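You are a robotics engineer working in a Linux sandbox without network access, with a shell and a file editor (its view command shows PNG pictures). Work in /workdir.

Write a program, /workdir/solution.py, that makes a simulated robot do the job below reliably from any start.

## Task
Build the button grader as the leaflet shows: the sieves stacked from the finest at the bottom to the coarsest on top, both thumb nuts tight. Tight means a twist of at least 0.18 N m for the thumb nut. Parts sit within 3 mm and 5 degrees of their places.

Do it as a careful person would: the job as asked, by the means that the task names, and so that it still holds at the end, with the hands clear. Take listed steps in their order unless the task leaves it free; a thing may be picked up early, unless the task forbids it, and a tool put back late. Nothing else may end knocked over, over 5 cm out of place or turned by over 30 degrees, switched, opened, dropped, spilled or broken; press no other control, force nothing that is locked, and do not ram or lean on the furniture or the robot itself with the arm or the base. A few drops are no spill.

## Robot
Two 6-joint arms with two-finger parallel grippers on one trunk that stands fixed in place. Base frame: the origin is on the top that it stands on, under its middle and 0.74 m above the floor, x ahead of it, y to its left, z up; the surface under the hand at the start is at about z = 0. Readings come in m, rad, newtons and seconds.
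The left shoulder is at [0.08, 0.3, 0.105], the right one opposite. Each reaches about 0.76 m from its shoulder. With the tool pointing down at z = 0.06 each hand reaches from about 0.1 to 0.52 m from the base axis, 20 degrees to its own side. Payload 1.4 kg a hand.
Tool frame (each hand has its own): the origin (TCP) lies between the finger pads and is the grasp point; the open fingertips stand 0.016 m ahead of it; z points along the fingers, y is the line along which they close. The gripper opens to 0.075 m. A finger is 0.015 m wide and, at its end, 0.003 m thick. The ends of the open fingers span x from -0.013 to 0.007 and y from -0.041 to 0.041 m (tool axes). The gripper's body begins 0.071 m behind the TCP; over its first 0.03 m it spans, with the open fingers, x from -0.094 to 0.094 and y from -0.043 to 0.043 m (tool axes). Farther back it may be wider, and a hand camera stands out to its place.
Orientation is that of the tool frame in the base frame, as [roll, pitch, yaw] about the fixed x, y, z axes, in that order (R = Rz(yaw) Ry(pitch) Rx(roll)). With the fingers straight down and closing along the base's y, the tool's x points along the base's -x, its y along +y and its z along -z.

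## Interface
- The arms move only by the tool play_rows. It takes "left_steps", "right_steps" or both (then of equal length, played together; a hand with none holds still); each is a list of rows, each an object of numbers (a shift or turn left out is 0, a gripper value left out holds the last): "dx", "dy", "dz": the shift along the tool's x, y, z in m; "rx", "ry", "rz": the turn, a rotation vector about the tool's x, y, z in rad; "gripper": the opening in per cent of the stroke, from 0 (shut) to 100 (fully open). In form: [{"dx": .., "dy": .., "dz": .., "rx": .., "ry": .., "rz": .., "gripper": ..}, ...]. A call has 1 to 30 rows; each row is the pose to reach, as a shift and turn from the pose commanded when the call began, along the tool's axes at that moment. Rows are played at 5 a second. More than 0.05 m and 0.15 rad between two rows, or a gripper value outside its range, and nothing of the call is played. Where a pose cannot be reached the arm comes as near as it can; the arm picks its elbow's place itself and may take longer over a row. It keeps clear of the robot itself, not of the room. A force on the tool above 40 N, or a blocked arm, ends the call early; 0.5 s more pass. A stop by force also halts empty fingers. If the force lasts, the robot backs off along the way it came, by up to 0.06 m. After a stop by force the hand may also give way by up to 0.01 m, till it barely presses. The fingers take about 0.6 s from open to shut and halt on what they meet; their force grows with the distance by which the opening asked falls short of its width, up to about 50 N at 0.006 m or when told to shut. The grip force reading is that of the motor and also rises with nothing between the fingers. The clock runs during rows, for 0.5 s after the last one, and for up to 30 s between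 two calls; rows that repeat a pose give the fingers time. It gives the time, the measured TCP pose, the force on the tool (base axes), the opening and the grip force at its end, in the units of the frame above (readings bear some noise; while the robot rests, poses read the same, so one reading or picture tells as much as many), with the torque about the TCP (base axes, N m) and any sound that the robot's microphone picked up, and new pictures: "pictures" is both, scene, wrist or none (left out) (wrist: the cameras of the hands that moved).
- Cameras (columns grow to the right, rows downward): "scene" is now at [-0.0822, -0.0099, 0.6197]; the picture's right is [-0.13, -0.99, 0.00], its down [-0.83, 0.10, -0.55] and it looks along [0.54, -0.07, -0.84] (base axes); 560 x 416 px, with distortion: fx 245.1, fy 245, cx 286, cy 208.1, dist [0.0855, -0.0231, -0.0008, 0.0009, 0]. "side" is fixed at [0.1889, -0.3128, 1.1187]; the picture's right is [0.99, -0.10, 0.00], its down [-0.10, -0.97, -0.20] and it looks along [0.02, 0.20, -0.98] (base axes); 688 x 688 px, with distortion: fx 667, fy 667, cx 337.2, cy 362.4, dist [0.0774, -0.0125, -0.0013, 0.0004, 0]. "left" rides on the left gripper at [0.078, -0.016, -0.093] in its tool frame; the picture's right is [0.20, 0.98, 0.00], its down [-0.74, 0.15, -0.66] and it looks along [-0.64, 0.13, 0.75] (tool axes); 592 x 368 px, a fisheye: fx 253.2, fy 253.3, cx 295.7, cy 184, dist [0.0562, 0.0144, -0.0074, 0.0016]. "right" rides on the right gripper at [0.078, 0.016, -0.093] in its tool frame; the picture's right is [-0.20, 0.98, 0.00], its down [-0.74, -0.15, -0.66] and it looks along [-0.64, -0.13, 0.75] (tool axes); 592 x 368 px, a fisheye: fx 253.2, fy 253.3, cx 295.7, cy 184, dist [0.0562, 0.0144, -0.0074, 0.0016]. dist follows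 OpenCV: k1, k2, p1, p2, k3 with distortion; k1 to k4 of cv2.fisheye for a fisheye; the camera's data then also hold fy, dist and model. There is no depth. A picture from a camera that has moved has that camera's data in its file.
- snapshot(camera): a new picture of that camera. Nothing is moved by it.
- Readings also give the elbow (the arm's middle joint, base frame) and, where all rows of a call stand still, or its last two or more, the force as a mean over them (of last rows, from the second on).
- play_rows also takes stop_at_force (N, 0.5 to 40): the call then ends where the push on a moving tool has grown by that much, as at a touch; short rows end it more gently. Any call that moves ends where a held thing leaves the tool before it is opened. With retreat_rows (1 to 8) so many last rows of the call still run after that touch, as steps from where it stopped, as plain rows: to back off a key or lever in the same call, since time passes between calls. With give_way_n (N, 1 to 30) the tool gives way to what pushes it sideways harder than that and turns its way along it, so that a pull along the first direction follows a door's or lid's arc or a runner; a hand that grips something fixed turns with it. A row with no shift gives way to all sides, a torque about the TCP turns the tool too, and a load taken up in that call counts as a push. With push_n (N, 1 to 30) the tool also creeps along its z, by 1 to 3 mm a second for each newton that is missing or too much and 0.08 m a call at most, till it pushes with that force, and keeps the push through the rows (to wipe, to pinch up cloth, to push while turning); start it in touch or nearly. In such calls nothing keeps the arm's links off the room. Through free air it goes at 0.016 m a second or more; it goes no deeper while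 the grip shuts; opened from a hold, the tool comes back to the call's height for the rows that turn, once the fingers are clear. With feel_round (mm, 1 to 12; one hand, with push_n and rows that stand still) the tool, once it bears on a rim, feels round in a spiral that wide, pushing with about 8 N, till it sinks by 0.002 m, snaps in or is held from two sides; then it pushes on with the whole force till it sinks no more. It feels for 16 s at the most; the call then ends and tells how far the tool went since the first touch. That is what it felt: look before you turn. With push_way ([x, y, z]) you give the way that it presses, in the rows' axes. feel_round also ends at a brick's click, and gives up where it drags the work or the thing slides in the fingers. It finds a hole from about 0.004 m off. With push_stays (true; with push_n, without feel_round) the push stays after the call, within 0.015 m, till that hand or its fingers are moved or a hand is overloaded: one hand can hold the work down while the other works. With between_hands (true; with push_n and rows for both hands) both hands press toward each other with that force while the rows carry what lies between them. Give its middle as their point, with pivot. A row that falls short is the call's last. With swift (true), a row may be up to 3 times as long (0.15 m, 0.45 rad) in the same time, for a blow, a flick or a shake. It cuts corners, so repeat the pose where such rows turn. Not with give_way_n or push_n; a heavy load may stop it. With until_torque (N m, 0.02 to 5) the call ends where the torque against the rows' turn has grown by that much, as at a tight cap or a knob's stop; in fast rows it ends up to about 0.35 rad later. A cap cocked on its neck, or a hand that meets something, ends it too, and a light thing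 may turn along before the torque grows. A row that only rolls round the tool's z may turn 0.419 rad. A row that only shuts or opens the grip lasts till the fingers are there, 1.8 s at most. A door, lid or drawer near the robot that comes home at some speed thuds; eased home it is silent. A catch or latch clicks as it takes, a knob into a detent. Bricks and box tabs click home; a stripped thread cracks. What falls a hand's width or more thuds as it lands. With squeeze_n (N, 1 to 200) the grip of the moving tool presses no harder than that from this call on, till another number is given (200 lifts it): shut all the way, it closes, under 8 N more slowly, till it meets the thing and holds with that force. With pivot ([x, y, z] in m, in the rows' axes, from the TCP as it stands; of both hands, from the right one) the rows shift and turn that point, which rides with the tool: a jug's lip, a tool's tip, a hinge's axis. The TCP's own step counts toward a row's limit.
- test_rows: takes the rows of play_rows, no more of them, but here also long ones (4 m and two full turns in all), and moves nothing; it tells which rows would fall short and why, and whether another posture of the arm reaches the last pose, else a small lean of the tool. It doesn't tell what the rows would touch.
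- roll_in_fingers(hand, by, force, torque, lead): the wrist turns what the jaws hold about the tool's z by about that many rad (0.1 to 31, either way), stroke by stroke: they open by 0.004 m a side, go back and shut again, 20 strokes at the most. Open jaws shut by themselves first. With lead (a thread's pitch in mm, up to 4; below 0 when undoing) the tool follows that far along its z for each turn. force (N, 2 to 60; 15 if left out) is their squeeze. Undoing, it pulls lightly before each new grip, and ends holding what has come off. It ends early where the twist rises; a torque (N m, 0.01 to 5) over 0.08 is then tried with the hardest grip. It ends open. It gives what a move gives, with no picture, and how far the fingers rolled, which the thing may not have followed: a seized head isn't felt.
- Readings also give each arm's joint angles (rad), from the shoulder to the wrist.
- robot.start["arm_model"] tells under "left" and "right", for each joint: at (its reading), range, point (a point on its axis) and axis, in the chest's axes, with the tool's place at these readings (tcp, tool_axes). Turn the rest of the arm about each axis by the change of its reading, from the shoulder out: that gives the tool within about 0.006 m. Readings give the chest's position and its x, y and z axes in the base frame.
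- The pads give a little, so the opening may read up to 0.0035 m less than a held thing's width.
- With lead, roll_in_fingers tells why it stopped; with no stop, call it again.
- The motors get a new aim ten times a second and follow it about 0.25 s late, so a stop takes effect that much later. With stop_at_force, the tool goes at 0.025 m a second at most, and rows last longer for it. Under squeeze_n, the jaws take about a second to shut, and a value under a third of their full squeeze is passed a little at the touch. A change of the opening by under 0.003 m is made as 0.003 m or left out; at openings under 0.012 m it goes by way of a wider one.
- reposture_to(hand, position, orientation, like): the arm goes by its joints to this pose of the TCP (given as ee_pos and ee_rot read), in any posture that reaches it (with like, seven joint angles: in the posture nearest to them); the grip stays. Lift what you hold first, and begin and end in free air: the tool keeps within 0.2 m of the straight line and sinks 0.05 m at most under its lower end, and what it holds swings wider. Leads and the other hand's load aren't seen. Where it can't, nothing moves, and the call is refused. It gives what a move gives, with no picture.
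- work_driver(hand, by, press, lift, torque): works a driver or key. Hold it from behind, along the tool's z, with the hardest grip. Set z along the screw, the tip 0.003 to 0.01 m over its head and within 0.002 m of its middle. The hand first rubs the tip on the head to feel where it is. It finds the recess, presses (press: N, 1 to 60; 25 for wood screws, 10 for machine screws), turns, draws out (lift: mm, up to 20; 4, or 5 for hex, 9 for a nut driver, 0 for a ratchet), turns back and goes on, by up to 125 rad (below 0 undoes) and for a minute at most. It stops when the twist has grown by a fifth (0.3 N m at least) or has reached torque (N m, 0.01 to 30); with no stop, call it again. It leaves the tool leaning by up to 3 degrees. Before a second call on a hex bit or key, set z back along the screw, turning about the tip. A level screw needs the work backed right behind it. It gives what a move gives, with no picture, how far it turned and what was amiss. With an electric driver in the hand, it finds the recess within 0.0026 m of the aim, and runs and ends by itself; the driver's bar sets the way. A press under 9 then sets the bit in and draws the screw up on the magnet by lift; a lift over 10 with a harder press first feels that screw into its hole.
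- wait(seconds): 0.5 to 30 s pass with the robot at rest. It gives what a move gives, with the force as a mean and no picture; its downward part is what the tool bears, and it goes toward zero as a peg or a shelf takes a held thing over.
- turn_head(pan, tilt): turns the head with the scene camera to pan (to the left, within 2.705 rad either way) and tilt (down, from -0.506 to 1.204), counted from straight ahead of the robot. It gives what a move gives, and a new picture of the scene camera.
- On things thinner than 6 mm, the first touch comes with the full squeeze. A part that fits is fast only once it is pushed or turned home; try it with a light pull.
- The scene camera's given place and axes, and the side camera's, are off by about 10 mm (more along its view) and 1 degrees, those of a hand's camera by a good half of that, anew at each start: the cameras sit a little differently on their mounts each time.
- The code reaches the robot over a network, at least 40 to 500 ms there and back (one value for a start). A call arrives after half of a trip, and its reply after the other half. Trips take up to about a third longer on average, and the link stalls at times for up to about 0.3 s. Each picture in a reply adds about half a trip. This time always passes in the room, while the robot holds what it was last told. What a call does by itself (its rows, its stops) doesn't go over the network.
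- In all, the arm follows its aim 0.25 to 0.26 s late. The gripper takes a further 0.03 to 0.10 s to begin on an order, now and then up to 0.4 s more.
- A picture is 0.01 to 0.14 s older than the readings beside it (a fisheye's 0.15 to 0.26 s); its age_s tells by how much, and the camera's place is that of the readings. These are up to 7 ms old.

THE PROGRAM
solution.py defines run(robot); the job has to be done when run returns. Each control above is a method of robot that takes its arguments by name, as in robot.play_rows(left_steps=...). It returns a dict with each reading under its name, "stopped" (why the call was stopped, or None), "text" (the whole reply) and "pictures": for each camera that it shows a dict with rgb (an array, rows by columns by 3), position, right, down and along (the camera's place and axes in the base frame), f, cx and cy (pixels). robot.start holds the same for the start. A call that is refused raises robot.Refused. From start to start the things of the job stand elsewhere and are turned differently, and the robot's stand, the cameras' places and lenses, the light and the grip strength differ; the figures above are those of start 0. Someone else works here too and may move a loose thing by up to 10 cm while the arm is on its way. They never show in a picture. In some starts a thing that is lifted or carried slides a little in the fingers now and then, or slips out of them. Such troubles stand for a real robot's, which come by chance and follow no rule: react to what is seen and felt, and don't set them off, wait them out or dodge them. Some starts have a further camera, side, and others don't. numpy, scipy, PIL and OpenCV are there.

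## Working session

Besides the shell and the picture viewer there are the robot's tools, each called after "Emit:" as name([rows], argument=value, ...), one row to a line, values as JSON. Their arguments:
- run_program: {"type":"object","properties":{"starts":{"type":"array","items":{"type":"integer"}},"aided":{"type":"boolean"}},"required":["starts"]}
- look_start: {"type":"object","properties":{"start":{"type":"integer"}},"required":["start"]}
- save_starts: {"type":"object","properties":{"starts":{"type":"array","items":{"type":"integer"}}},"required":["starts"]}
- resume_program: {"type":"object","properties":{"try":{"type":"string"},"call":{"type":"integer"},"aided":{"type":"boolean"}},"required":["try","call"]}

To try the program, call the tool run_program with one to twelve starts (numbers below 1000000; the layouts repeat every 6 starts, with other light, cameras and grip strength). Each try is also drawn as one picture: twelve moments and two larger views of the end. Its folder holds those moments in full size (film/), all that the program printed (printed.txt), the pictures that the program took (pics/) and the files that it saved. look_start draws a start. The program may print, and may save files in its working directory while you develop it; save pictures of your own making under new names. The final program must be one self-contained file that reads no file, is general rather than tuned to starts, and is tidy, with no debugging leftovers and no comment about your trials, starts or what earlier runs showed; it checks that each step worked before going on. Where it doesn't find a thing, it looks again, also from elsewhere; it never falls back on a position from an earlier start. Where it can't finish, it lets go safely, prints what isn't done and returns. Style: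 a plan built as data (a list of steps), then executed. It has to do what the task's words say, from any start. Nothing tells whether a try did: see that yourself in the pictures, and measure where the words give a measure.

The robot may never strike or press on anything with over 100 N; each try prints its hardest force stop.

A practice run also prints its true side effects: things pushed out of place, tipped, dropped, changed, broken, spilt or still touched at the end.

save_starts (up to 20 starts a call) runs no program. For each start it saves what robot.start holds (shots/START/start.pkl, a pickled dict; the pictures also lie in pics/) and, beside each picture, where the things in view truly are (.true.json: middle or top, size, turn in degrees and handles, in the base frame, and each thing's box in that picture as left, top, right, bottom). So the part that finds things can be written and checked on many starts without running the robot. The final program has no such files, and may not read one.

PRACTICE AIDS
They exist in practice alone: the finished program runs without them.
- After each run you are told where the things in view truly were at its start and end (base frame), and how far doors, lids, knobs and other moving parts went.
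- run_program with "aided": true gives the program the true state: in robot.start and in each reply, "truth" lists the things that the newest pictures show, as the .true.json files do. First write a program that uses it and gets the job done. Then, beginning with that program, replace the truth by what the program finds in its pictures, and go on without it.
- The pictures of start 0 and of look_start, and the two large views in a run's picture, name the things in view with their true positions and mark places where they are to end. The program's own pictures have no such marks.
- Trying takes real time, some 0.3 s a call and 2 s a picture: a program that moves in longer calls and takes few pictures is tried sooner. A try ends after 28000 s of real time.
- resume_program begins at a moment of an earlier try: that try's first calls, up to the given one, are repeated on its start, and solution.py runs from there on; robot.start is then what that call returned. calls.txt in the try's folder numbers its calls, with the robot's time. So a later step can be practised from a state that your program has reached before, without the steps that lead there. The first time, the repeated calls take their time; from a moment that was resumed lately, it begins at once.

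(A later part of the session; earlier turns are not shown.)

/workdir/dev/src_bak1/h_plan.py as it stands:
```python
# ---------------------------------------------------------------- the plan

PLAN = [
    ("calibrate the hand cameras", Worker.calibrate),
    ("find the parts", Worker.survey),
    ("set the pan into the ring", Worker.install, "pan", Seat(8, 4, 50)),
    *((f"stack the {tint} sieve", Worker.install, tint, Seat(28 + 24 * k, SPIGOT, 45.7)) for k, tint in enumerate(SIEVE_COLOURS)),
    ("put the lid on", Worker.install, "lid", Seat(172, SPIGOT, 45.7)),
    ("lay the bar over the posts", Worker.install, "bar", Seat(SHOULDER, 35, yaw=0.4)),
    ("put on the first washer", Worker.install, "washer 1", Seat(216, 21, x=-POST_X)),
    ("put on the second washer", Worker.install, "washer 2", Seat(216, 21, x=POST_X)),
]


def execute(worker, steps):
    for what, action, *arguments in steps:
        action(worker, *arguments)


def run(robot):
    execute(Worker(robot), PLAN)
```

```bash
cd /workdir && cat src/f_space.py src/h_plan.py dev/harness.py
```

```text
# ---------------------------------------------------------------- keeping clear

FINGER_BALLS = np.array([(x, thick / 2, z, r) for z, thick, r, xs in (
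    (13, 3, 3, (-1.5, 4)), (7, 4, 3.5, (-8, -2, 4)), (-2, 6, 4.5, (-16, -7, 3)), (-13, 8, 5.5, (-26, -17, -8, 2)),
    (-27, 13, 8, (-36, -25, -13, -1)), (-43, 20, 11, (-55, -38, -21, -4)), (-61, 25, 13, (-84, -65, -46, -26, -6)))
    for x in xs]) * MM
GRIPPER_BALLS = np.array([(x, y, -82, 14) for x in (-83, -58, -31, -5) for y in (-30, 0, 30)]
                         + [(-44, 0, z, 31) for z in (-112, -137, -162, -187)] + [(-82, 0, -102, 16)]
                         + [(x, -x / 6, -124, 9) for x in (-5, 13, 31, 49, 67)] + [(92, -16, -117, 21)]) * MM
ARM_BALLS = slice(0, 21)
LEVERS = np.array([0.35, 0.35, 0.3, 0.2, 0.2, 0.1])
LEAFLET_SIDE = 0.42


def arm_balls(chain):
    """Balls round an arm's links at its reference posture: the link of each, its centre and its radius."""
    foot, shoulder, elbow, wrist, swivel, _ = chain.points
    forearm, pitch, ahead = unit(wrist - elbow), chain.axes[2], chain.axes[4]
    crook = elbow + 0.06 * (0.24 * forearm + 0.97 * np.cross(forearm, pitch))
    return ([(0, foot * (1, 1, 0) + 0.03 * UP, 0.05), (0, shoulder, 0.055)]
            + [(1, p, 0.037) for p in between(shoulder, elbow, 7)[1:-1]] + [(1, elbow, 0.055)]
            + [(2, p, 0.036) for p in between(crook, wrist, 9)[:-1]] + [(2, wrist, 0.042)]
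            + [(3, (wrist + swivel) / 2, 0.036), (3, swivel + 0.01 * ahead, 0.036), (3, swivel + 0.036 * ahead, 0.038),
               (4, swivel - 0.04 * ahead, 0.036)])


def balls(arm, q, opening):
    """Centres of the balls round an arm and its hand, for each posture, and their radii."""
    links, centres, radii = map(np.array, zip(*arm_balls(arm.chain)))
    finger = FINGER_BALLS + (0, opening / 2, 0, 0)
    hand = np.vstack([finger, finger * (1, -1, 1, 1), GRIPPER_BALLS * (1, arm.side, 1, 1)])
    links = np.r_[links, np.full(len(hand), 5)]
    centres = np.vstack([centres, apply(arm.chain.tool, hand[:, :3])])
    frames = arm.chain.links(q)[:, links]
    return np.einsum("nkab,kb->nka", frames[..., :3, :3], centres) + frames[..., :3, 3], np.r_[radii, hand[:, 3]]


class Space:
    """Tells how near an arm comes to anything, and finds ways round."""

    MARGIN = 20 * MM
    WALL_X = 0.7
    POLE = [((0.0, 0.0, 0.0), 0.055)] + [(p, 0.04) for p in between((0, 0, 0.05), (-0.07, 0, 0.65), 14)]

    def __init__(self, scene):
        self.scene = scene
        self.random = np.random.default_rng(0)

    def body(self, arm, q, opening):
        """The balls round an arm and round what it holds."""
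        centres, radii = balls(arm, q, opening)
        if arm.held:
            points = apply(arm.held.local, arm.held.shape.corners[::1 + len(arm.held.shape.corners) // 90])
            T = arm.chain.forward(np.atleast_2d(q))
            centres = np.hstack([centres, np.einsum("nab,kb->nka", T[:, :3, :3], points) + T[:, None, :3, 3]])
            radii = np.r_[radii, np.full(len(points), 3 * MM)]
        return centres, radii

    def gauge(self, arm, q, opening, ignore=None, alone=False):
        """For each posture: the least gap to anything, and how far out the arm leans toward the leaflet's side."""
        centres, radii = balls(arm, q, opening) if ignore else self.body(arm, q, opening)
        centres, radii = centres[:, 2:], radii[2:]
        x, z = centres[..., 0], centres[..., 2]
        gaps = np.minimum(z + (self.MARGIN * (radii < 6 * MM) if ignore else 0), self.WALL_X - x)
        for thing in self.scene.placed():
            if thing is not ignore and not isinstance(thing.parent, Hand):
                local = apply(inverse(thing.pose), centres)
                near = (norm(local[..., :2]) < thing.shape.radius + 0.09) & (local[..., 2] < thing.shape.height + 0.09)
                gaps[near] = np.minimum(gaps[near], thing.shape.distance(local[near]))
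        fixed = [np.r_[centre, radius] for centre, radius in self.POLE]
        for hand in self.scene.hands.values():
            if hand.arm is not arm:
                others, sizes = self.body(hand.arm, hand.arm.rest if alone else hand.arm.joints, hand.arm.opening)
                fixed += list(np.c_[others[0], np.maximum(sizes, 12 * MM) + 12 * MM][(sizes > 8 * MM) | (np.arange(len(sizes)) % 4 == 0)])
        fixed = np.array(fixed)
        gaps = np.minimum(gaps, (cdist(centres.reshape(-1, 3), fixed[:, :3]) - fixed[:, 3]).min(1).reshape(gaps.shape))
        outer = centres[:, ARM_BALLS.stop - 2:]
        gaps[:, ARM_BALLS.stop - 2:] = np.minimum(gaps[:, ARM_BALLS.stop - 2:], np.hypot(
            norm(outer[..., :2] - arm.chain.foot), np.maximum(outer[..., 2] - 0.11, 0)) - 0.055)
        gaps[:, ARM_BALLS.stop - 2:] = np.minimum(gaps[:, ARM_BALLS.stop - 2:], norm(outer[:, :, None] - centres[:, None, :4]).min(2) - 0.04)
        return (gaps - radii).min(1), np.where(z - radii < 0.29, x + radii - 0.6 * z, 0).max(1)

    def waypoints(self, arm, ends, count):
        """Postures round two others, and near and above the way between them."""
        T, poses = arm.chain.forward(ends), []
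        shifts = [lift * UP for lift in np.arange(0.02, 0.25, 0.03)] + [
            shift for far in (0.04, 0.08, 0.13) for lift in (0.0, 0.04) for shift in circle(far, lift, 8, self.random.uniform(0, 1))]
        poses += [shifted(end, shift) for end in T for shift in shifts]
        headings = heading_of(T)
        tilts = np.arctan2(T[:, 0, 2] * np.cos(headings) + T[:, 1, 2] * np.sin(headings), -T[:, 2, 2])
        for _ in range(count):
            t, wide = np.clip(self.random.uniform(-0.5, 1.5), 0, 1), self.random.uniform(0.2, 1.0)
            position = T[0, :3, 3] * (1 - t) + T[1, :3, 3] * t + wide * self.random.normal(0, (0.08, 0.08, 0))
            position[2] = min(0.42, position[2] + wide * self.random.uniform(-0.02, 0.3))
            heading = headings[0] + t * wrap(headings[1] - headings[0]) + wide * self.random.normal(0, 0.3)
            poses.append(tool_pose(position, heading, max(tilts[0] + t * (tilts[1] - tilts[0]), 3.0 * (position[2] - 0.13))))
        q, room = arm.reach(np.array(poses))
        return q[room > 3 * DEG]

    def route(self, arm, goal, opening):
        """A joint path from where the arm is to a posture, with as wide a margin as can be had."""
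        for count, margin in ((120, self.MARGIN), (300, 0.7 * self.MARGIN), (600, 0.5 * self.MARGIN)):
            path = self.search(arm, np.array([arm.joints, goal]), opening, count, margin)
            if path:
                return path
        raise Trouble(f"there is no clear way for the {arm.name} hand")

    def search(self, arm, ends, opening, count, margin):
        gaps, leans = self.gauge(arm, ends, opening)

        def free(q):
            gap, lean = self.gauge(arm, q, opening)
            needed = np.minimum(margin, (np.minimum(gaps - 2 * MM, 0.7 * margin) + 0.05 * cdist(q * LEVERS, ends * LEVERS)).min(1))
            return (gap > needed) & (lean < max(LEAFLET_SIDE, leans.max() + 0.01))

        def passable(a, b):
            return free(between(a, b, int(3 + norm((a - b) * LEVERS) / 0.012))).all()

        def shortened(path):
            if len(path) == 1:
                return []
            far = next(k for k in range(len(path) - 1, 0, -1) if k == 1 or passable(path[0], path[k]))
            return [path[far]] + shortened(path[far:])

        if passable(*ends):
            return [ends[1]]
        nodes = self.waypoints(arm, ends, count)
        nodes = np.vstack([ends, nodes[free(nodes)]])
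        lengths = cdist(nodes * LEVERS, nodes * LEVERS)
        costs, sound = lengths + 10 * lengths ** 2 + 0.01, set()
        for _ in range(count):
            way, previous = [1], dijkstra(costs, indices=0, return_predecessors=True)[1]
            while way[0] > 0:
                way.insert(0, previous[way[0]])
            if way[0] < 0:
                return None
            for leg in set(zip(way, way[1:])) - sound:
                if passable(*nodes[list(leg)]):
                    sound.add(leg)
                else:
                    costs[leg] = costs[leg[::-1]] = np.inf
            if sound.issuperset(zip(way, way[1:])):
                return shortened(nodes[way])
        return None

    def merit(self, arm, poses, opening, ignore=None, alone=False, outmost=LEAFLET_SIDE):
        """How good tool poses are for working: at most 2, and below 0 where the arm cannot be."""
        if not len(poses):
            return np.zeros(0)
        q, room = arm.reach(np.array(poses))
        merit, able = np.full(len(q), -1.0), room > 2.5 * DEG
        if able.any():
            gap, lean = self.gauge(arm, q[able], opening, ignore, alone)
            worth = np.sqrt(np.clip(gap / self.MARGIN, 0, 1)) + np.sqrt(np.minimum(room[able] / (15 * DEG), 1))
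            merit[able] = np.where(gap > 3 * MM, worth / (1 + np.maximum(lean - outmost, 0) / 0.03), -1.0)
        return merit


# ---------------------------------------------------------------- the plan

TRIES = 7
PLAN = [
    ("calibrate the left camera", Worker.calibrate, "left"),
    ("calibrate the right camera", Worker.calibrate, "right"),
    ("find the parts", Worker.survey),
    ("set the pan into the ring", Worker.install, "pan", Seat(8.7, 4, 50, 5), Worker.nest),
    *((f"stack the {tint} sieve", Worker.install, tint, Seat(28.7 + 24 * k, SPIGOT, 45.7, 5), Worker.nest)
      for k, tint in enumerate(SIEVE_COLOURS)),
    ("put the lid on", Worker.install, "lid", Seat(172.7, SPIGOT, 45.7, 5), Worker.nest),
]


def attempt(worker, what, action, *arguments):
    """Carry out one step, with fresh tries where it goes wrong; tells whether it is done."""
    for worker.failures in range(TRIES):
        try:
            if worker.failures:
                worker.recover()
            action(worker, *arguments)
            return True
        except (Trouble, worker.robot.Refused) as trouble:
            print(f"Trying to {what}: {trouble}.")
    return False


def execute(worker, steps):
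    for step in steps:
        if not attempt(worker, *step):
            return


def run(robot):
    execute(Worker(robot), PLAN)


# ================================================================ development harness
import io, pickle, time, traceback, os, glob
np.set_printoptions(precision=1, suppress=True, linewidth=220, floatmode="fixed")
TRUE = {'grader base': 'base', 'catch pan': 'pan', 'sieve': 'sieve', 'grader lid': 'lid', 'clamp bar': 'bar', 'rubber washer': 'washer', 'thumb nut': 'nut'}
G = globals()


def _names():
    out = {k: v for k, v in G.items() if isinstance(v, (type, Shape)) and (isinstance(v, Shape) or v.__module__ == Shape.__module__)}
    out.update({'sieve ' + k: v for k, v in SIEVES.items()})
    return out


def freeze(obj):
    names = {id(v): k for k, v in _names().items()}

    class P(pickle.Pickler):
        def persistent_id(self, o):
            return 'robot' if isinstance(o, Spy) else names.get(id(o))
    f = io.BytesIO()
    P(f).dump(obj)
    return f.getvalue()


def thaw(data, robot=None):
    names = {**_names(), 'robot': robot}

    class U(pickle.Unpickler):
        def persistent_load(self, k):
            return names[k]
    w = U(io.BytesIO(data)).load()
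    for hand in w.scene.hands.values():
        hand.arm.offset, hand.arm.play = w.scene.estimate.x[hand.offset], w.scene.estimate.x[hand.play]
    return w


class Spy:
    def __init__(self, robot, calls=0):
        self.robot, self.start, self.Refused = robot, robot.start, robot.Refused
        self.calls, self.truth, self.time, self.pics, self.worker, self.trail = calls, [], 0.0, 0, None, []

    def __getattr__(self, name):
        def call(**kw):
            self.calls += 1
            reply = getattr(self.robot, name)(**kw)
            self.time = reply.get('time', self.time)
            self.trail.append((self.calls, name, kw,
                               {k: v for k, v in reply.items() if k not in ('pictures', 'text', 'truth')}))
            if reply.get('stopped'):
                log('STOPPED', reply['stopped'])
            if reply.get('sound'):
                log('SOUND', reply['sound'])
            if name == 'snapshot':
                self.pics += 1
                self.truth = reply.get('truth') or []
                if CONFIG.get('keep', True):
                    pic = reply['pictures'][kw['camera']]
                    with open('looks.pkl', 'ab') as f:
                        pickle.dump(dict(call=self.calls, cam=kw['camera'], pic={k: v for k, v in pic.items() if k != 'rgb'},
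                                         png=cv2.imencode('.png', pic['rgb'][..., ::-1])[1], truth=self.truth, state=freeze(self.worker)), f)
            return reply
        return call


def log(*a):
    with open('log.txt', 'a') as f:
        _print(f'[{SPY.calls} {SPY.time:.0f}s]', *a, file=f)


def say(*a, _print=print):
    log(*a)
    _print(f'[{SPY.calls}]', *a)


_print, print = print, say


def true_of(thing):
    kind = 'sieve' if thing.name in SIEVES else thing.name.split()[0]
    c = apply(thing.pose, UP * thing.shape.height / 2)
    some = [t for t in SPY.truth if TRUE.get(t['name']) == kind]
    return (min(some, key=lambda t: norm(c - t['centre'])), c) if some else (None, c)


def err_of(thing):
    t, c = true_of(thing)
    if t is None:
        return '-'
    e = f"{(c - t['centre']) * 1000} tilt {lean_of(thing.pose) / DEG:.1f}/{t['tilt']}"
    return e + (f" yaw {wrap(yaw_of(thing.pose) / DEG - t['yaw'], 180):.1f}" if thing.shape.period else '')


def show(a):
    if isinstance(a, np.ndarray) and a.shape == (6,):
        return np.r_[a[:3] * 1000, a[3:] / DEG]
    return round(float(a), 2) if isinstance(a, (float, np.floating)) else a


def note(self, *what):
    log('  ', *map(show, what))


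def look(self, *names, _look=Worker.look, **kw):
    scores = _look(self, *names, **kw)
    focus = [a.held for a in self.arms.values() if a.held] + [self.base] + ([FOCUS[0]] if FOCUS else [])
    log('   look', *names, ' '.join(f'{t.name}:{s:.2f}' for t, s in scores.items() if t in focus or s < 0.6), '|', *(f'{t.name} {err_of(t)};' for t in dict.fromkeys(focus) if t.known))
    return scores


def pick(self, thing, *a, _pick=Worker.pick, **kw):
    FOCUS[:] = [thing]
    return _pick(self, thing, *a, **kw)


def follow(self, arm, path, *a, _follow=Body.follow, **kw):
    q, lag = arm.joints, arm.lag
    _follow(self, arm, path, *a, **kw)
    if CONFIG.get('joints'):
        log('     want', np.round((path[-1] - q) / DEG, 2).tolist(), 'over', np.round((arm.joints - path[-1]) / DEG, 2).tolist(),
            'lag', np.round(lag / DEG, 2).tolist(), np.round(arm.lag / DEG, 2).tolist())


Body.follow = follow
FOCUS = []
Worker.note, Worker.look, Worker.pick = note, look, pick


def steps_from(worker, first, last):
    for k, step in list(enumerate(PLAN))[first:last]:
        pickle.dump((k, freeze(worker)), open(f'ck_{SPY.calls}.pkl', 'wb'))
        log(f'STEP {k} {step[0]} t={SPY.time:.0f} pics={SPY.pics} cpu={time.process_time():.0f} real={time.time() - SPY.t0:.0f}')
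        yield step


def run(robot):
    global SPY
    first = 0
    if CONFIG.get('resume'):
        folder, call = CONFIG['resume']
        SPY = Spy(robot, call)
        first, data = pickle.load(open(f'/workdir/runs/{folder}/ck_{call}.pkl', 'rb'))
        worker = thaw(data, SPY)
        first = CONFIG.get('first', first)
        for k, v in dict(homes={}, failures=0).items():
            worker.__dict__.setdefault(k, v)
    else:
        SPY = Spy(robot)
        worker = Worker(SPY)
    SPY.worker, SPY.t0 = worker, time.time()
    try:
        if 'experiment' in G:
            return experiment(worker)
        execute(worker, steps_from(worker, first, CONFIG.get('last')))
        pickle.dump((CONFIG.get('last'), freeze(worker)), open(f'ck_{SPY.calls}.pkl', 'wb'))
        say(f'END t={SPY.time:.0f} pics={SPY.pics} cpu={time.process_time():.0f} real={time.time() - SPY.t0:.0f}')
    except Exception:
        say(traceback.format_exc()[-900:])
    finally:
        pickle.dump(SPY.trail, open('trail.pkl', 'wb'))
```

```bash
cd /workdir && cat src/g_work.py
```

```text
# ---------------------------------------------------------------- the work

PAD = np.array([-0.5, 0.0, 12.0]) * MM
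HOVER = 60 * MM
TIGHT = 0.3


class Hold:
    """How a kind of part is gripped: where, how wide open, how hard, and what the opening then reads; in mm and N."""

    def __init__(self, height, opening, width, squeeze=200, rim=0.0, along=(0,)):
        self.opening, self.width, self.squeeze = opening * MM, np.array(width) * MM, squeeze
        self.spots = [np.array([x, y, height]) * MM for x in along for y in {rim, -rim}]
        self.centred = not rim

    def grips(self):
        return [(tilt, tool_pose(spot, 0.0, tilt) @ pose(-PAD)) for spot in self.spots for tilt in np.arange(15, 51, 5) * DEG]

    def fits(self, opening):
        return self.width[0] < opening < self.width[1]


HOLDS = {PAN: Hold(15, 24, (1.5, 9), rim=48.5), LID: Hold(18, 46, (19, 28)), BAR: Hold(8.5, 50, (23, 31), along=(0, -20, -40)),
         WASHER: Hold(7.5, 44, (17, 26), squeeze=12), NUT: Hold(9.5, 52, (27, 35)),
         **{shape: Hold(19, 24, (1.5, 9), rim=48.5) for shape in SIEVES.values()}}


class Seat:
    """Where a part belongs on the base and how it goes in; in mm and degrees.

    It slides in by depth. Its edge that leads lies so far from its middle; it leans toward that edge.
    A part that is screwed on is turned by sweep."""

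    def __init__(self, height, depth, edge=0.0, lean=0.0, sweep=0.0, x=0.0):
        self.local = flat(x * MM, 0.0, height * MM)
        self.depth, self.edge, self.lean, self.sweep = depth, edge * MM, lean, sweep * DEG

    def at(self, yaw, way, height=0.0, share=1.0):
        """The part with its leading edge at a height in mm, and with a share of its lean."""
        edge = self.edge * way
        lean = turn(share * self.lean * DEG * np.cross(UP, way))
        return self.local @ flat(0, 0, 0, yaw) @ pose(edge + height * MM * UP, lean) @ pose(-edge)

    def stages(self, yaw, way):
        return [self.at(yaw, way, self.depth + 25), self.at(yaw - self.sweep / 2, way, max(0, self.depth - 10)),
                self.at(yaw - self.sweep, way, 0.0, 0.0)]


def low_side(thing, grip):
    """The side of a part that goes in first."""
    return np.array([1.0, 0.0, 0.0]) if thing.shape is BAR else np.array([0.0, np.sign(grip[1, 3] + 0.01), 0.0])


class Worker:
    def __init__(self, robot):
        self.robot, self.body = robot, Body(robot)
        self.arms = self.body.arms
        self.scene = Scene(self.arms)
        self.space = Space(self.scene)
        self.things, self.base = self.scene.things, self.scene.base
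        self.body.on_move = self.scene.moved
        self.homes = {}
        self.failures = 0

    # ---- moving

    def other(self, arm):
        return self.arms[HANDS[1 - HANDS.index(arm.name)]]

    def go(self, arm, target, opening=None):
        goal, room = arm.reach(target)
        if room < -2 * DEG:
            raise Trouble(f"the {arm.name} hand cannot reach that far")
        path = self.space.route(arm, goal, max(arm.opening, opening or 0.0))
        self.body.follow(arm, path, 0.7 if arm.held else 1.0, opening)
        if self.body.stopped:
            raise Trouble(f"the {arm.name} arm was stopped: {self.body.stopped}")

    def park(self, arm):
        if np.abs(arm.joints - arm.rest).max() > 5 * DEG:
            self.go(arm, arm.chain.forward(arm.rest))

    def rise(self, arm, by):
        self.body.line(arm, raised(arm.tool, by))

    def vantage(self, arm, point, distance, across=None, tilts=(-10, 0, 10, 20, 30, 40)):
        """A tool pose from which the hand's camera has a point in the open part of its picture, or None.

        If a heading is given, the view runs across it as far as it can."""
        natural = np.arctan2(*(point[:2] - arm.chain.foot)[::-1])
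        sight = arm.mount[:3, 3] + distance * np.array([-np.sin(24 * DEG), 0, np.cos(24 * DEG)])
        tilt, turned = np.array(list(itertools.product(tilts, range(-75, 76, 15)))).T * DEG
        poses = [tool_pose(point, natural + a, b) @ pose(-sight) for a, b in zip(turned, tilt)]
        merit = self.space.merit(arm, poses, FULL_OPENING)
        liking = merit - 0.8 * np.abs(tilt - tilt[0]) - (0.6 * np.abs(turned) if across is None else np.abs(np.cos(natural + turned - across)))
        best = np.argmax(np.where(merit > 1.4, liking, -np.inf))
        return poses[best] if merit[best] > 1.4 else None

    # ---- looking

    def snap(self, name):
        return self.body.take(self.robot.snapshot(camera=name))["pictures"][name]

    def look(self, *names, things=None, search=False):
        """Update the things, or everything, from new pictures; gives each thing's best score."""
        self.body.take(self.robot.wait(seconds=0.5))
        self.scene.drift()
        scores = {}
        for name in names:
            view = self.scene.view(name, self.snap(name))
            if search:
                self.scene.balance(view)
            for thing, score in (self.scene.observe(view, things) if things else self.scene.inspect(view, search)).items():
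                scores[thing] = max(score, scores.get(thing, 0.0))
        return scores

    def calibrate(self, name):
        arm = self.arms[name]
        self.body.line(arm, tool_pose(np.r_[arm.chain.foot + (0.3, 0), 0.3], 0.0, 45 * DEG), 1.0)
        for heading in (0.0, -0.3, 0.3, 0.6):
            self.go(arm, tool_pose(np.r_[arm.chain.foot + (0.34, 0), 0.36], heading * arm.side, 85 * DEG))
            supports = []
            for opening in (FULL_OPENING, 0.04):
                self.body.grip(arm, opening)
                self.body.take(self.robot.wait(seconds=0.5))
                supports.append(self.scene.calibrate(name, self.snap(name)))
            self.note("fingers", *supports)
            if min(supports) > 0.8:
                return
        raise Trouble(f"the {name} camera does not show its fingers clearly")

    def tour(self):
        """Visit places all over the table with the hand cameras, and yield after each look."""
        for reach, bearings, distance in ((0.3, (-50, 0, 45), 0.26), (0.17, (-60, 30), 0.22), (0.42, (-35, 0, 30), 0.22),
                                          (0.28, (-80, -25, 20, 75), 0.2)):
            for bearing, arm in itertools.product(bearings, self.arms.values()):
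                if bearing < -30 and self.other(arm).tool[1, 3] * arm.side > -0.25:
                    self.park(self.other(arm))
                a = bearing * arm.side * DEG
                target = self.vantage(arm, np.r_[arm.chain.foot + reach * np.array([np.cos(a), np.sin(a)]), 0.0], distance)
                if target is not None and not arm.held:
                    self.go(arm, target, FULL_OPENING)
                    self.look(arm.name, search=True)
                    yield

    def survey(self):
        self.body.take(self.robot.turn_head(pan=0.0, tilt=1.0))
        self.look("scene", search=True)
        if not self.base.known:
            raise Trouble("the base is not in view")
        for count, _ in enumerate(self.tour()):
            if count >= 5 and all(thing.known for thing in self.things.values()):
                return

    def find(self, thing):
        if not thing.known:
            self.look("scene", search=True)
        if not thing.known and not any(thing.known for _ in self.tour()):
            raise Trouble(f"the {thing.name} is nowhere to be seen")

    def watch(self, arm, *names):
        """Look at the held part, which may have slid in the fingers, and at what is built."""
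        thing = arm.held
        for doubt in (0.5, 3.0, 8.0):
            if not HOLDS[thing.shape].fits(arm.opening):
                break
            thing.loosen(spread(doubt, doubt, doubt, 0.0))
            if self.look(arm.name, *names, things=self.scene.built()).get(thing, 0.0) > FOUND:
                return
        raise Trouble(f"the {thing.name} is no longer seen in the fingers")

    def witness(self, arm, point):
        """Bring the other hand's camera to see a point of the base from the side; gives the cameras that then help."""
        helper = self.other(arm)
        for distance in (0.2, 0.24, 0.29):
            target = self.vantage(helper, apply(self.base.pose, point), distance, heading_of(arm.tool), (45, 35, 55, 25, 65))
            if target is not None:
                self.go(helper, target, FULL_OPENING)
                return [helper.name]
        return ["scene"]

    # ---- taking

    def best_turn(self, arm, thing, poses_at, outmost):
        """The merit and the best turn of a part's axes, given the tool poses needed for each turn."""
        yaws = np.arange(0, 2 * np.pi, thing.shape.period or 15 * DEG)
        poses = np.array([poses_at(yaw) for yaw in yaws])
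        T = poses[:, poses.shape[1] // 2]
        turned = wrap(heading_of(T) - np.arctan2(*(T[:, :2, 3] - arm.chain.foot).T[::-1]))
        merit, some = np.full(len(yaws), -9.0), np.abs(turned) < 110 * DEG
        found = self.space.merit(arm, poses[some].reshape(-1, 4, 4), HOLDS[thing.shape].opening, thing, True, outmost)
        found = found.reshape(some.sum(), poses.shape[1]).min(1)
        merit[some] = np.where(found > 0, found - 0.15 * np.abs(turned[some]), -9.0)
        merit += 0.05 * self.failures * self.space.random.normal(size=len(yaws))
        return merit.max(), yaws[merit.argmax()]

    def choose(self, thing, seat):
        """The best arm and grip, and the turns of the part's axes where it is taken and where it is put."""
        best, lying, base = (0.0, None), thing.pose, self.base.pose
        outmost = max(LEAFLET_SIDE, apply(lying, thing.shape.corners)[:, 0].max() + 0.01)
        for arm in self.arms.values():
            for tilt, grip in HOLDS[thing.shape].grips():
                take, first = self.best_turn(arm, thing, lambda yaw: [
                    raised(lying @ flat(0, 0, 0, yaw) @ grip, lift) for lift in (0.0, HOVER)], outmost)
                put, last = self.best_turn(arm, thing, lambda yaw: [
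                    base @ stage @ grip for stage in seat.stages(yaw, low_side(thing, grip))], outmost)
                worth = take + 1.5 * put - 0.5 * abs(tilt - 27 * DEG) - 4 * abs(grip[0, 3]) + 2 * arm.side * lying[1, 3]
                best = max(best, (worth, (arm, grip, first, last)), key=lambda b: b[0])
        if best[1] is None:
            raise Trouble(f"no hand can bring the {thing.name} to its place")
        self.note("chose", best[0], best[1][0].name, lean_of(best[1][1]) / DEG, twist_of(pose(best[1][1][:3, 3])))
        return best[1]

    def confirm(self, arm, thing):
        """See that a part still lies where the hand is bound for."""
        before = thing.pose
        thing.loosen(spread(1.0, 0, 0, 0.5 * bool(thing.shape.period)))
        if self.look(arm.name).get(thing, 0.0) < FOUND:
            self.scene.lose(thing)
        if not thing.known or norm(thing.pose[:3, 3] - before[:3, 3]) > 0.02:
            raise Trouble(f"the {thing.name} is no longer where it was")

    def pick(self, thing, seat):
        """Take a part; gives the arm, and the turn at which the part is to be put."""
        hold = HOLDS[thing.shape]
        self.find(thing)
        arm, grip, yaw, final = self.choose(thing, seat)
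        thing.hang_on(thing.parent, yaw)
        self.park(self.other(arm))
        self.go(arm, raised(thing.pose @ grip, HOVER), hold.opening)
        self.confirm(arm, thing)
        self.body.line(arm, raised(thing.pose @ grip, thing.shape.height - apply(grip, PAD)[2] + 14 * MM))
        self.confirm(arm, thing)
        self.body.line(arm, thing.pose @ grip)
        self.confirm(arm, thing)
        self.body.settle(arm, thing.pose @ grip, spread(1.0, 1.0, 1.2, 1.5), point=PAD)
        self.body.grip(arm, 0.0, hold.squeeze)
        if not hold.fits(arm.opening):
            self.body.grip(arm, hold.opening)
            raise Trouble(f"the fingers missed the {thing.name}")
        if thing.parent is Ground:
            self.homes[thing] = flat(*thing.pose[:2, 3], 0.0, yaw_of(thing.pose))
        arm.held = thing
        thing.hang_on(self.scene.hands[arm.name])
        thing.loosen(spread(2.0, 0.7, 2.0, 1.5) if hold.centred else spread(4.0, 2.0, 2.5, 0.0))
        if hold.centred:
            square = inverse(grip)[:3, :3]
            lean = turn_of(square.T @ thing.local[:3, :3])[1]
            thing.expect(pose(thing.local[:3, 3] * (1, 0, 1), square @ turn((0, lean, 0))), np.array([1, 0.4 * MM, 1, 0.5 * DEG, 1, 0.3 * DEG]))
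        self.rise(arm, HOVER)
        self.watch(arm)
        return arm, final

    # ---- placing

    def line_up(self, arm, goal, point, within, *names):
        """Look and nudge by turns, till the held part rests at its goal; the point of it counts most."""
        for rounds_left in range(6, -1, -1):
            self.watch(arm, *names)
            target, spot = goal() @ inverse(arm.held.local), apply(arm.held.local, point)
            miss = miss_of(arm.tool, target, spot)
            self.note("hover", miss)
            if close(miss, within * (1 if rounds_left > 1 else 1.6)):
                return
            self.body.settle(arm, target, 0.7 * within, 4, spot)
        raise Trouble(f"the {arm.held.name} cannot be lined up with its place")

    def carry(self, arm, goal, speed=0.3, **options):
        """Move the held part straight to a pose."""
        self.body.line(arm, goal @ inverse(arm.held.local), speed, **options)

    def let_go(self, arm, opening):
        thing = arm.held
        self.body.grip(arm, opening)
        arm.held = None
        thing.hang_on(self.base)

    def bring(self, arm, goal, point, within, tries):
        """Nudge the held part till a point of it rests at its goal; tells whether it does."""
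        return self.body.settle(arm, goal @ inverse(arm.held.local), within, tries, apply(arm.held.local, point))

    def sits(self, thing, seat, *names):
        """See whether a part that has been let go lies level and low in its seat."""
        thing.put(self.base, seat.local @ flat(0, 0, 0, yaw_of(thing.local)), spread(2.5, 2.5, 2.5, 1.0 * bool(thing.shape.period)))
        self.base.loosen(spread(0.7, 0.0, 0.0, 0.3))
        score = self.look(*names, things=self.scene.built()).get(thing, 0.0)
        off = thing.local[:3, 3] - seat.local[:3, 3]
        proud = off[2] + thing.shape.radius * lean_of(thing.local)
        self.note("sits", off / MM, lean_of(thing.local) / DEG, proud / MM, score)
        if score < FOUND:
            self.scene.lose(thing)
            raise Trouble(f"the {thing.name} is not seen in its place")
        if proud > 2.5 * MM or norm(off[:2]) > 6 * MM:
            return False
        thing.expect(seat.local @ flat(*off[:2], 0, yaw_of(thing.local)), spread(5.0, 0.1, 0.1, 5.0))
        return True

    def nest(self, arm, yaw, seat):
        """Set the held part in low edge first, draw it against the wall there, and let the far edge drop in."""
        thing, hold = arm.held, HOLDS[arm.held.shape]
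        way = low_side(thing, inverse(thing.local))
        edge = seat.edge * way
        below = max((t for t in self.scene.known() if t.parent is self.base), key=lambda t: t.local[2, 3], default=None)

        def goal(height, drawn):
            off = np.zeros(3) if below is None else below.local[:3, 3] * (1, 1, 0)
            return self.base.pose @ shifted(seat.at(yaw, way, height) @ pose(drawn * MM * way), off)

        self.go(arm, goal(seat.depth + 25, 0.0) @ inverse(thing.local))
        self.watch(arm)
        self.carry(arm, goal(seat.depth + 4, -1.5))
        self.line_up(arm, lambda: goal(seat.depth + 4, -1.5), edge, spread(1.3, 2.0, 1.5, 4.0))
        self.carry(arm, goal(1.0, -1.5), 0.15, free=False)
        self.note("down", miss_of(thing.pose, goal(1.0, -1.5), edge))
        self.bring(arm, goal(0.5, 1.8), edge, spread(0.9, 1.5, 2.0, 4.0), 4)
        self.note("drawn", miss_of(thing.pose, goal(0.5, 1.8), edge))
        grip, loose = inverse(thing.local), max(12.5 * MM, arm.opening + 6 * MM)
        self.let_go(arm, loose)
        seated = self.sits(thing, seat, arm.name)
        if not seated:
            self.body.settle(arm, goal(0.5, 7.0) @ grip, spread(1.2, 2.0, 2.0, 4.0), 4, PAD)
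            self.body.settle(arm, goal(0.5, 0.0) @ grip, spread(1.5, 2.0, 2.0, 4.0), 3, PAD)
            seated = self.sits(thing, seat, arm.name)
        if seated and norm(thing.local[:2, 3]) > 1.5 * MM:
            seated = self.centre(arm, thing, seat, grip, loose)
        self.body.grip(arm, hold.opening - 4 * MM)
        self.rise(arm, 30 * MM)
        if not seated:
            raise Trouble(f"the {thing.name} does not sit right")

    def centre(self, arm, thing, seat, grip, loose):
        """Take hold of a seated part again and shift it, within its play, to the middle of the base."""
        self.body.settle(arm, thing.pose @ grip, spread(1.5, 1.5, 1.5, 4.0), 3, PAD)
        self.body.grip(arm, 0.0, HOLDS[thing.shape].squeeze)
        self.body.settle(arm, shifted(arm.tool, self.base.pose[:3, :3] @ (thing.local[:3, 3] * (-1, -1, 0))), spread(0.7, 1.5, 1.5, 4.0), 3, PAD)
        self.body.grip(arm, loose)
        return self.sits(thing, seat, arm.name)

    def install(self, name, seat, method):
        method(self, *self.pick(self.things[name], seat), seat)

    # ---- when something has gone wrong

    def put_back(self, arm):
        """Set the held part down where it was taken from the table."""
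        thing, hold = arm.held, HOLDS[arm.held.shape]
        grip = inverse(thing.local)
        upright = tool_pose(grip[:3, 3], heading_of(grip), np.clip(np.pi - lean_of(grip), 15 * DEG, 50 * DEG))
        sunk = apply(upright @ thing.local, thing.shape.corners)[:, 2].min()

        def spot(yaw, lift):
            return raised(self.homes[thing] @ flat(0, 0, 0, yaw) @ upright, lift - sunk)

        yaw = self.best_turn(arm, thing, lambda yaw: [spot(yaw, 0.0), spot(yaw, HOVER)], Space.WALL_X)[1]
        self.park(self.other(arm))
        self.go(arm, spot(yaw, HOVER))
        self.body.line(arm, spot(yaw, -1.5 * MM), 0.3, free=False)
        self.body.grip(arm, hold.opening)
        arm.held = None
        thing.put(Ground, flat(*thing.pose[:2, 3], 0.0, yaw_of(thing.pose)), spread(4.0, 0.1, 0.1, 3.0 * bool(thing.shape.period)))
        self.rise(arm, HOVER)

    def recover(self):
        """Get both hands empty and clear."""
        for arm in self.arms.values():
            if arm.held and not HOLDS[arm.held.shape].fits(arm.opening):
                self.scene.lose(arm.held)
                arm.held = None
            if self.space.gauge(arm, arm.joints[None], arm.opening)[0][0] < Space.MARGIN / 2:
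                self.rise(arm, 40 * MM)
            if arm.held:
                self.put_back(arm)

    def note(self, *what):
        pass
```

```bash
cd /workdir && cat src/c_shapes.py src/d_view.py
```

```text
# ---------------------------------------------------------------- the parts

# Hue at a blurred border, full hue, spread of the hue, least and greatest brightness relative to the picture's.
COLOURS = {name: np.array(values, np.float32) for name, values in {
    "yellow": (0.025, -0.12, 0.09, -0.32, 0.04, 0.2, 3.0),
    "green": (-0.13, -0.055, -0.30, -0.22, 0.04, 0.1, 2.0),
    "white": (-0.02, 0.022, 0.0, 0.0, 0.018, 0.65, 5.0),
    "blue": (-0.08, 0.16, -0.12, 0.40, 0.035, 0.1, 2.0),
    "orange": (0.11, -0.04, 0.30, -0.17, 0.04, 0.2, 3.0),
    "red": (0.13, 0.03, 0.50, 0.02, 0.04, 0.1, 2.0),
    "grey": (-0.035, 0.038, -0.015, 0.015, 0.013, 0.35, 2.0),
    "steel": (-0.03, 0.035, 0.0, 0.0, 0.022, 0.4, 5.0),
    "black": (-0.04, 0.05, 0.0, 0.0, 0.035, 0.01, 0.33),
    "finger": (-0.02, 0.02, 0.0, 0.0, 0.06, 0.01, 0.6),
    "moss": (-0.08, 0.01, -0.11, -0.04, 0.022, 0.2, 0.8),
    "table": (-0.045, 0.055, -0.065, 0.08, 0.02, 0.35, 1.8),
    "wood": (0.04, -0.06, 0.12, -0.14, 0.028, 0.3, 2.0),
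    "brass": (0.025, -0.11, 0.10, -0.30, 0.04, 0.15, 3.0)}.items()}
HAIR = 0.2 * MM
# Kinds of edge: where a colour ends, where a top face meets a darker wall, and the outline of a finger.
BORDER, CREASE, FINGER = range(3)


class Tube:
    """An upright cylinder, hollow if it has an inner radius; sizes in mm."""

    def __init__(self, tint, radius, bottom, top, inner=0.0, x=0.0, crisp=False):
        self.tint, self.crisp = COLOURS[tint], crisp
        self.radius, self.inner, self.bottom, self.top = radius * MM, inner * MM, bottom * MM, top * MM
        self.centre = np.array([x * MM, 0, 0])
        rows = []
        for r, way in ((self.radius, 1), (self.inner, -1))[:2 if inner else 1]:
            out = circle(1.0, 0.0, int(np.clip(r / MM * 2, 16, 80)))
            for z, up in ((self.bottom, -1), (self.top, 1)):
                rows.append(np.stack([self.centre + r * out + z * UP, way * out, 0 * out + up * UP,
                                      np.cross(UP, out) * 2 * np.pi * r / len(out)], 1))
        self.creases = np.vstack(rows)
        rings = [(radius + inner) / 2] if inner else [0.3 * radius, 0.7 * radius]
        self.face = self.centre + np.vstack([circle(r * MM, self.top, 16) for r in rings])

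    def flanks(self, eye):
        away = eye - self.centre
        count = int(2 + (self.top - self.bottom) / (4 * MM))
        step = (self.top - self.bottom) / count
        angles = np.arctan2(away[1], away[0]) + np.array([-1, 1]) * np.arccos(min(1.0, self.radius / norm(away[:2])))
        out = np.repeat(np.stack([np.cos(angles), np.sin(angles), np.zeros(2)], 1), count, 0)
        heights = np.tile(self.bottom + step * (np.arange(count) + 0.5), 2)
        return np.stack([self.centre + self.radius * out + np.outer(heights, UP), out, out, 0 * out + step * UP], 1)

    def blocks(self, eye, points):
        ray = points - eye + 1e-9
        a, b = (self.bottom + HAIR - eye[2]) / ray[:, 2], (self.top - HAIR - eye[2]) / ray[:, 2]
        enter, leave = np.maximum(np.minimum(a, b), 0), np.minimum(np.maximum(a, b), 1)
        start, ray = (eye - self.centre)[:2], ray[:, :2]
        nearest = np.clip(-(ray @ start) / (ray * ray).sum(1), enter, np.maximum(enter, leave))
        least, first, last = (norm(start + t[:, None] * ray) for t in (nearest, enter, leave))
        return (enter < leave) & (least < self.radius - HAIR) & (np.maximum(first, last) > self.inner + HAIR * bool(self.inner))

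    def distance(self, points):
        r = norm((points - self.centre)[..., :2])
        side = np.maximum(r - self.radius, self.inner - r if self.inner else -1.0)
        up = np.maximum(points[..., 2] - self.top, self.bottom - points[..., 2])
        return np.hypot(np.maximum(side, 0), np.maximum(up, 0)) + np.minimum(np.maximum(side, up), 0)


class Slab:
    """A level box about the part's axis; sizes in mm."""

    def __init__(self, tint, length, width, bottom, top):
        self.tint, self.crisp = COLOURS[tint], True
        self.top = top * MM
        self.centre = np.array([0, 0, (bottom + top) / 2]) * MM
        self.half = np.array([length, width, top - bottom]) * MM / 2
        rows = []
        for along, a, b in (np.roll(np.eye(3), k, 0) for k in range(3)):
            count = int(2 + self.half @ along / (2.5 * MM))
            spots = np.outer((2 * np.arange(count) + 1) / count - 1, along)
            for i, j in itertools.product((-1, 1), repeat=2):
                rows.append(np.stack([self.centre + (spots + i * a + j * b) * self.half, 0 * spots + i * a, 0 * spots + j * b,
                                      0 * spots + along * self.half * 2 / count], 1))
        self.creases = np.vstack(rows)
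        self.face = self.centre + self.half * np.array(list(itertools.product(np.linspace(-0.9, 0.9, 12), (-0.6, 0, 0.6), (1,))))

    def flanks(self, eye):
        return np.zeros((0, 4, 3))

    def blocks(self, eye, points):
        ray = points - eye + 1e-9
        a, b = (self.centre - self.half + HAIR - eye) / ray, (self.centre + self.half - HAIR - eye) / ray
        return np.maximum(np.minimum(a, b).max(1), 0) < np.minimum(np.maximum(a, b).min(1), 1)

    def distance(self, points):
        beyond = np.abs(points - self.centre) - self.half
        return norm(np.maximum(beyond, 0)) + np.minimum(beyond.max(-1), 0)


class Shape:
    """A part as solids above its underside; the first solid is the one that it is sought by."""

    def __init__(self, *solids, period=0.0):
        self.solids = solids
        self.period = period
        self.corners = np.vstack([s.creases[::3, 0] for s in solids])
        self.height = self.corners[:, 2].max()
        self.radius = norm(self.corners[:, :2]).max()

    def blocks(self, eye, points):
        return np.any([s.blocks(eye, points) for s in self.solids], axis=0)

    def distance(self, points):
        return np.min([s.distance(points) for s in self.solids], axis=0)

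    def outline(self, eye):
        """The edges that an eye sees: points, steps along, ways out of the lit side, colours, and kinds."""
        found = []
        for solid in self.solids:
            rows = np.vstack([solid.creases, solid.flanks(eye)])
            facing = np.einsum("nkj,nj->nk", rows[:, 1:3], unit(eye - rows[:, 0]))
            border = (facing.prod(1) < 0) | (np.arange(len(rows)) >= len(solid.creases))
            lit = (rows[:, 1:3, 2] * facing > 0.1).any(1) & (rows[:, 1:3, 2].max(1) > 0)
            chosen = border | lit & (facing.min(1) > 0.1)
            rows, border, lit = rows[chosen], border[chosen], lit[chosen]
            points, steps, normals = rows[:, 0], rows[:, 3], rows[:, 1] + rows[:, 2]
            out = unit(np.cross(steps, points - eye))
            out *= np.sign((out * (normals - np.outer(2.0 * ~border, UP))).sum(1, keepdims=True))
            past = eye + 4 * (points - eye + 0.005 * out * norm(points - eye)[:, None])
            alike = np.any([other.blocks(eye, past) for other in self.solids if other.tint is solid.tint], axis=0)
            kinds = np.where(border & ~alike, BORDER, CREASE)
            keep = ~self.blocks(eye, points) & ((kinds == BORDER) | lit & solid.crisp)
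            found.append(np.c_[points, steps, out, np.tile(solid.tint, (len(points), 1)), kinds][keep])
        return np.split(np.vstack(found), [3, 6, 9], axis=1)


POST_X, PLATE_TOP, SHOULDER, STUD_TOP, SPIGOT = 86.0, 8.0, 202.0, 237.0, 6.0
SIEVE_COLOURS = ("yellow", "green", "white", "blue", "orange", "red")

BASE = Shape(Slab("moss", 213.6, 127.2, 0, 8.2), Tube("moss", 54.0, 4, 13.0, inner=52.6, crisp=True),
             *(Tube("steel", 7.0, 0, SHOULDER, x=x) for x in (-POST_X, POST_X)),
             *(Tube("steel", 3.6, SHOULDER, STUD_TOP - 0.5, x=x) for x in (-POST_X, POST_X)), period=np.pi)
PAN = Shape(Tube("grey", 49.8, 0.5, 25.0, inner=47.5, crisp=True), Tube("grey", 47.5, 0.5, 3), Tube("grey", 10, 0.5, 3))
LID = Shape(Tube("grey", 49.4, 7, 9, crisp=True), Tube("grey", 45.6, 0, 7), Tube("black", 11.6, 9, 27.2))
BAR = Shape(Slab("wood", 207.3, 26.8, 0, 13.8), period=np.pi)
WASHER = Shape(Tube("black", 11.0, 0.3, 9.0, crisp=True))
NUT = Shape(Tube("brass", 14.4, 15.9, 16.8), Tube("brass", 15.3, 0, 15.9))
SIEVES = {tint: Shape(Tube(tint, 49.7, 5.6, 29.2, inner=47.2, crisp=True), Tube(tint, 45.9, 0, 6, inner=42.9)) for tint in SIEVE_COLOURS}


# ---------------------------------------------------------------- pictures

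TABLE_HUE = np.array([-0.056, 0.068])
EDGE_BIAS = np.array([0.5, 0.7, 0.0])


class Lens:
    def __init__(self, picture):
        self.focal = np.array([picture["f"], picture.get("fy", picture["f"])])
        self.centre = np.array([picture["cx"], picture["cy"]])
        self.k = np.array(picture.get("dist", np.zeros(5)), float)
        self.fisheye = picture.get("model") == "fisheye"

    def project(self, points):
        x, y, z, k = points[..., 0], points[..., 1], points[..., 2], self.k
        if self.fisheye:
            r = np.hypot(x, y) + 1e-12
            angle = np.minimum(np.arctan2(r, z), 1.7)
            s = angle * angle
            scale = angle * (1 + s * (k[0] + s * (k[1] + s * (k[2] + s * k[3])))) / r
            return np.stack([x * scale, y * scale], -1) * self.focal + self.centre
        x, y = x / np.maximum(z, MM), y / np.maximum(z, MM)
        s = np.minimum(x * x + y * y, 3.0)
        scale = 1 + s * (k[0] + s * (k[1] + s * k[4]))
        return np.stack([x * scale + 2 * k[2] * x * y + k[3] * (s + 2 * x * x),
                         y * scale + 2 * k[3] * x * y + k[2] * (s + 2 * y * y)], -1) * self.focal + self.centre

    def slopes(self, points):
        """Pixels, and their change with the points."""
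        pixels = self.project(points)
        return pixels, np.stack([(self.project(points + 1e-6 * e) - pixels) / 1e-6 for e in np.eye(3)], -1)


def sample(image, pixels):
    grid = pixels.reshape(len(pixels), -1, 2).astype(np.float32)
    found = cv2.remap(image, grid[..., 0], grid[..., 1], cv2.INTER_LINEAR, borderMode=cv2.BORDER_REPLICATE)
    return found.reshape(pixels.shape[:-1] + image.shape[2:])


def hue_of(rgb):
    return (rgb[..., ::2] - rgb[..., 1:2]) / (rgb.sum(-1, keepdims=True) + 30)


class View:
    """One picture, with the pixels marked that the robot itself does not cover."""

    def __init__(self, picture, camera):
        self.camera = camera
        self.lens = Lens(picture)
        self.rgb = cv2.GaussianBlur(picture["rgb"].astype(np.float32), (0, 0), 0.7)
        self.clear = np.zeros(self.rgb.shape[:2], np.uint8)
        self.clear[3:-3, 3:-3] = 1
        if self.lens.fisheye:
            self.clear &= cv2.circle(0 * self.clear, tuple(map(int, self.lens.centre)), int(1.14 * self.lens.focal[0]), 1, -1)
        self.level = 1.0

    def expose(self):
        self.level = float(np.median(self.rgb.sum(-1)[self.clear > 0])) if self.clear.any() else 1.0

    def pixels(self, points):
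        return self.lens.project(apply(inverse(self.camera.pose), points))

    def shows(self, pixels):
        return sample(self.clear, np.round(pixels)) > 0

    def cover_hull(self, points, margin):
        """Strike out the outline of points given in the camera's own frame."""
        blend = np.linspace(0, 1, 5)[:, None, None, None]
        pixels = self.lens.project((points[:, None] * blend + points[None] * (1 - blend)).reshape(-1, 3))
        hull = cv2.convexHull(np.round(pixels).astype(np.int32))
        cv2.fillConvexPoly(self.clear, hull, 0)
        cv2.polylines(self.clear, [hull], True, 0, 2 * margin)

    def cover_balls(self, centres, radii):
        local = apply(inverse(self.camera.pose), centres)
        for point, radius in zip(local, radii):
            if point[2] > 0.3 * norm(point):
                across = unit(np.cross(point, [0.1, 1.0, 0.0]))
                rim = circle(1.1 * radius, 0.0, 8)[:, :2] @ np.array([across, np.cross(unit(point), across)])
                hull = cv2.convexHull(np.clip(np.round(self.lens.project(point + rim)), -4000, 4000).astype(np.int32))
                cv2.fillConvexPoly(self.clear, hull, 0)

    def likeness(self, rgb, tint):
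        """From 0 to 1: how much pixels look like a colour."""
        off, span = hue_of(rgb) - self.camera.cast - tint[..., :2], tint[..., 2:4] - tint[..., :2]
        off = off - span * np.clip((off * span).sum(-1) / (span * span).sum(-1), 0, 1)[..., None]
        level = (rgb.sum(-1) + 1) / self.level
        beyond = np.log(level / np.clip(level, tint[..., 5], tint[..., 6]))
        return np.exp(-0.5 * ((off * off).sum(-1) / tint[..., 4] ** 2 + (beyond / 0.2) ** 2))

    def strength(self, inside, outside, marks):
        """The step from pixels inside an edge to those outside it, and from 0 to 1 how well their colours suit the edge."""
        crease = marks[..., 7] == CREASE
        step = np.where(crease, np.maximum((inside - outside).sum(-1), 0) / np.sqrt(3), norm(inside - outside))
        return step, self.likeness(inside, marks) * (1 - 0.5 * ~crease * self.likeness(outside, marks))

    def contrast(self, pixels, normals, marks, gap):
        """From 0 to 1: how much pixels look like an edge."""
        inside, outside = sample(self.rgb, pixels - gap * normals), sample(self.rgb, pixels + gap * normals)
        step, suit = self.strength(inside, outside, marks)
        return suit * step / (step + 0.015 * (inside.sum(-1) + outside.sum(-1) + 60))

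    def edges(self, pixels, normals, marks, reach):
        """The four likeliest edges on each normal: how far out they lie, and their worth from 0 to 1."""
        offsets = np.arange(-reach - 2.0, reach + 2.1, 0.5)
        line = pixels[:, None] + offsets[:, None] * normals[:, None]
        sideways = normals[:, None, ::-1] * (1, -1)
        rgb = sum(sample(self.rgb, line + k * sideways) for k in (-1, 0, 1)) / 3
        slope = self.strength(rgb[:, :-4], rgb[:, 4:], marks[:, None])[0] / self.level
        suit = self.strength(rgb[:, :-6], rgb[:, 6:], marks[:, None])[1]
        before, here, after = slope[:, :-2], slope[:, 1:-1], slope[:, 2:]
        worth = (here >= np.maximum(before, after)) * (here > 0.014) * np.sqrt(suit) * here / (here + 0.03)
        finer = np.clip(0.25 * (before - after) / np.minimum(before - 2 * here + after, -1e-6), -0.5, 0.5)
        spots = offsets[3:-3] + finer + EDGE_BIAS[marks[:, 7:].astype(int)]
        best = np.argsort(-worth, axis=1)[:, :4]
        return np.take_along_axis(spots, best, 1), np.take_along_axis(worth * (worth > 0.1), best, 1)
```

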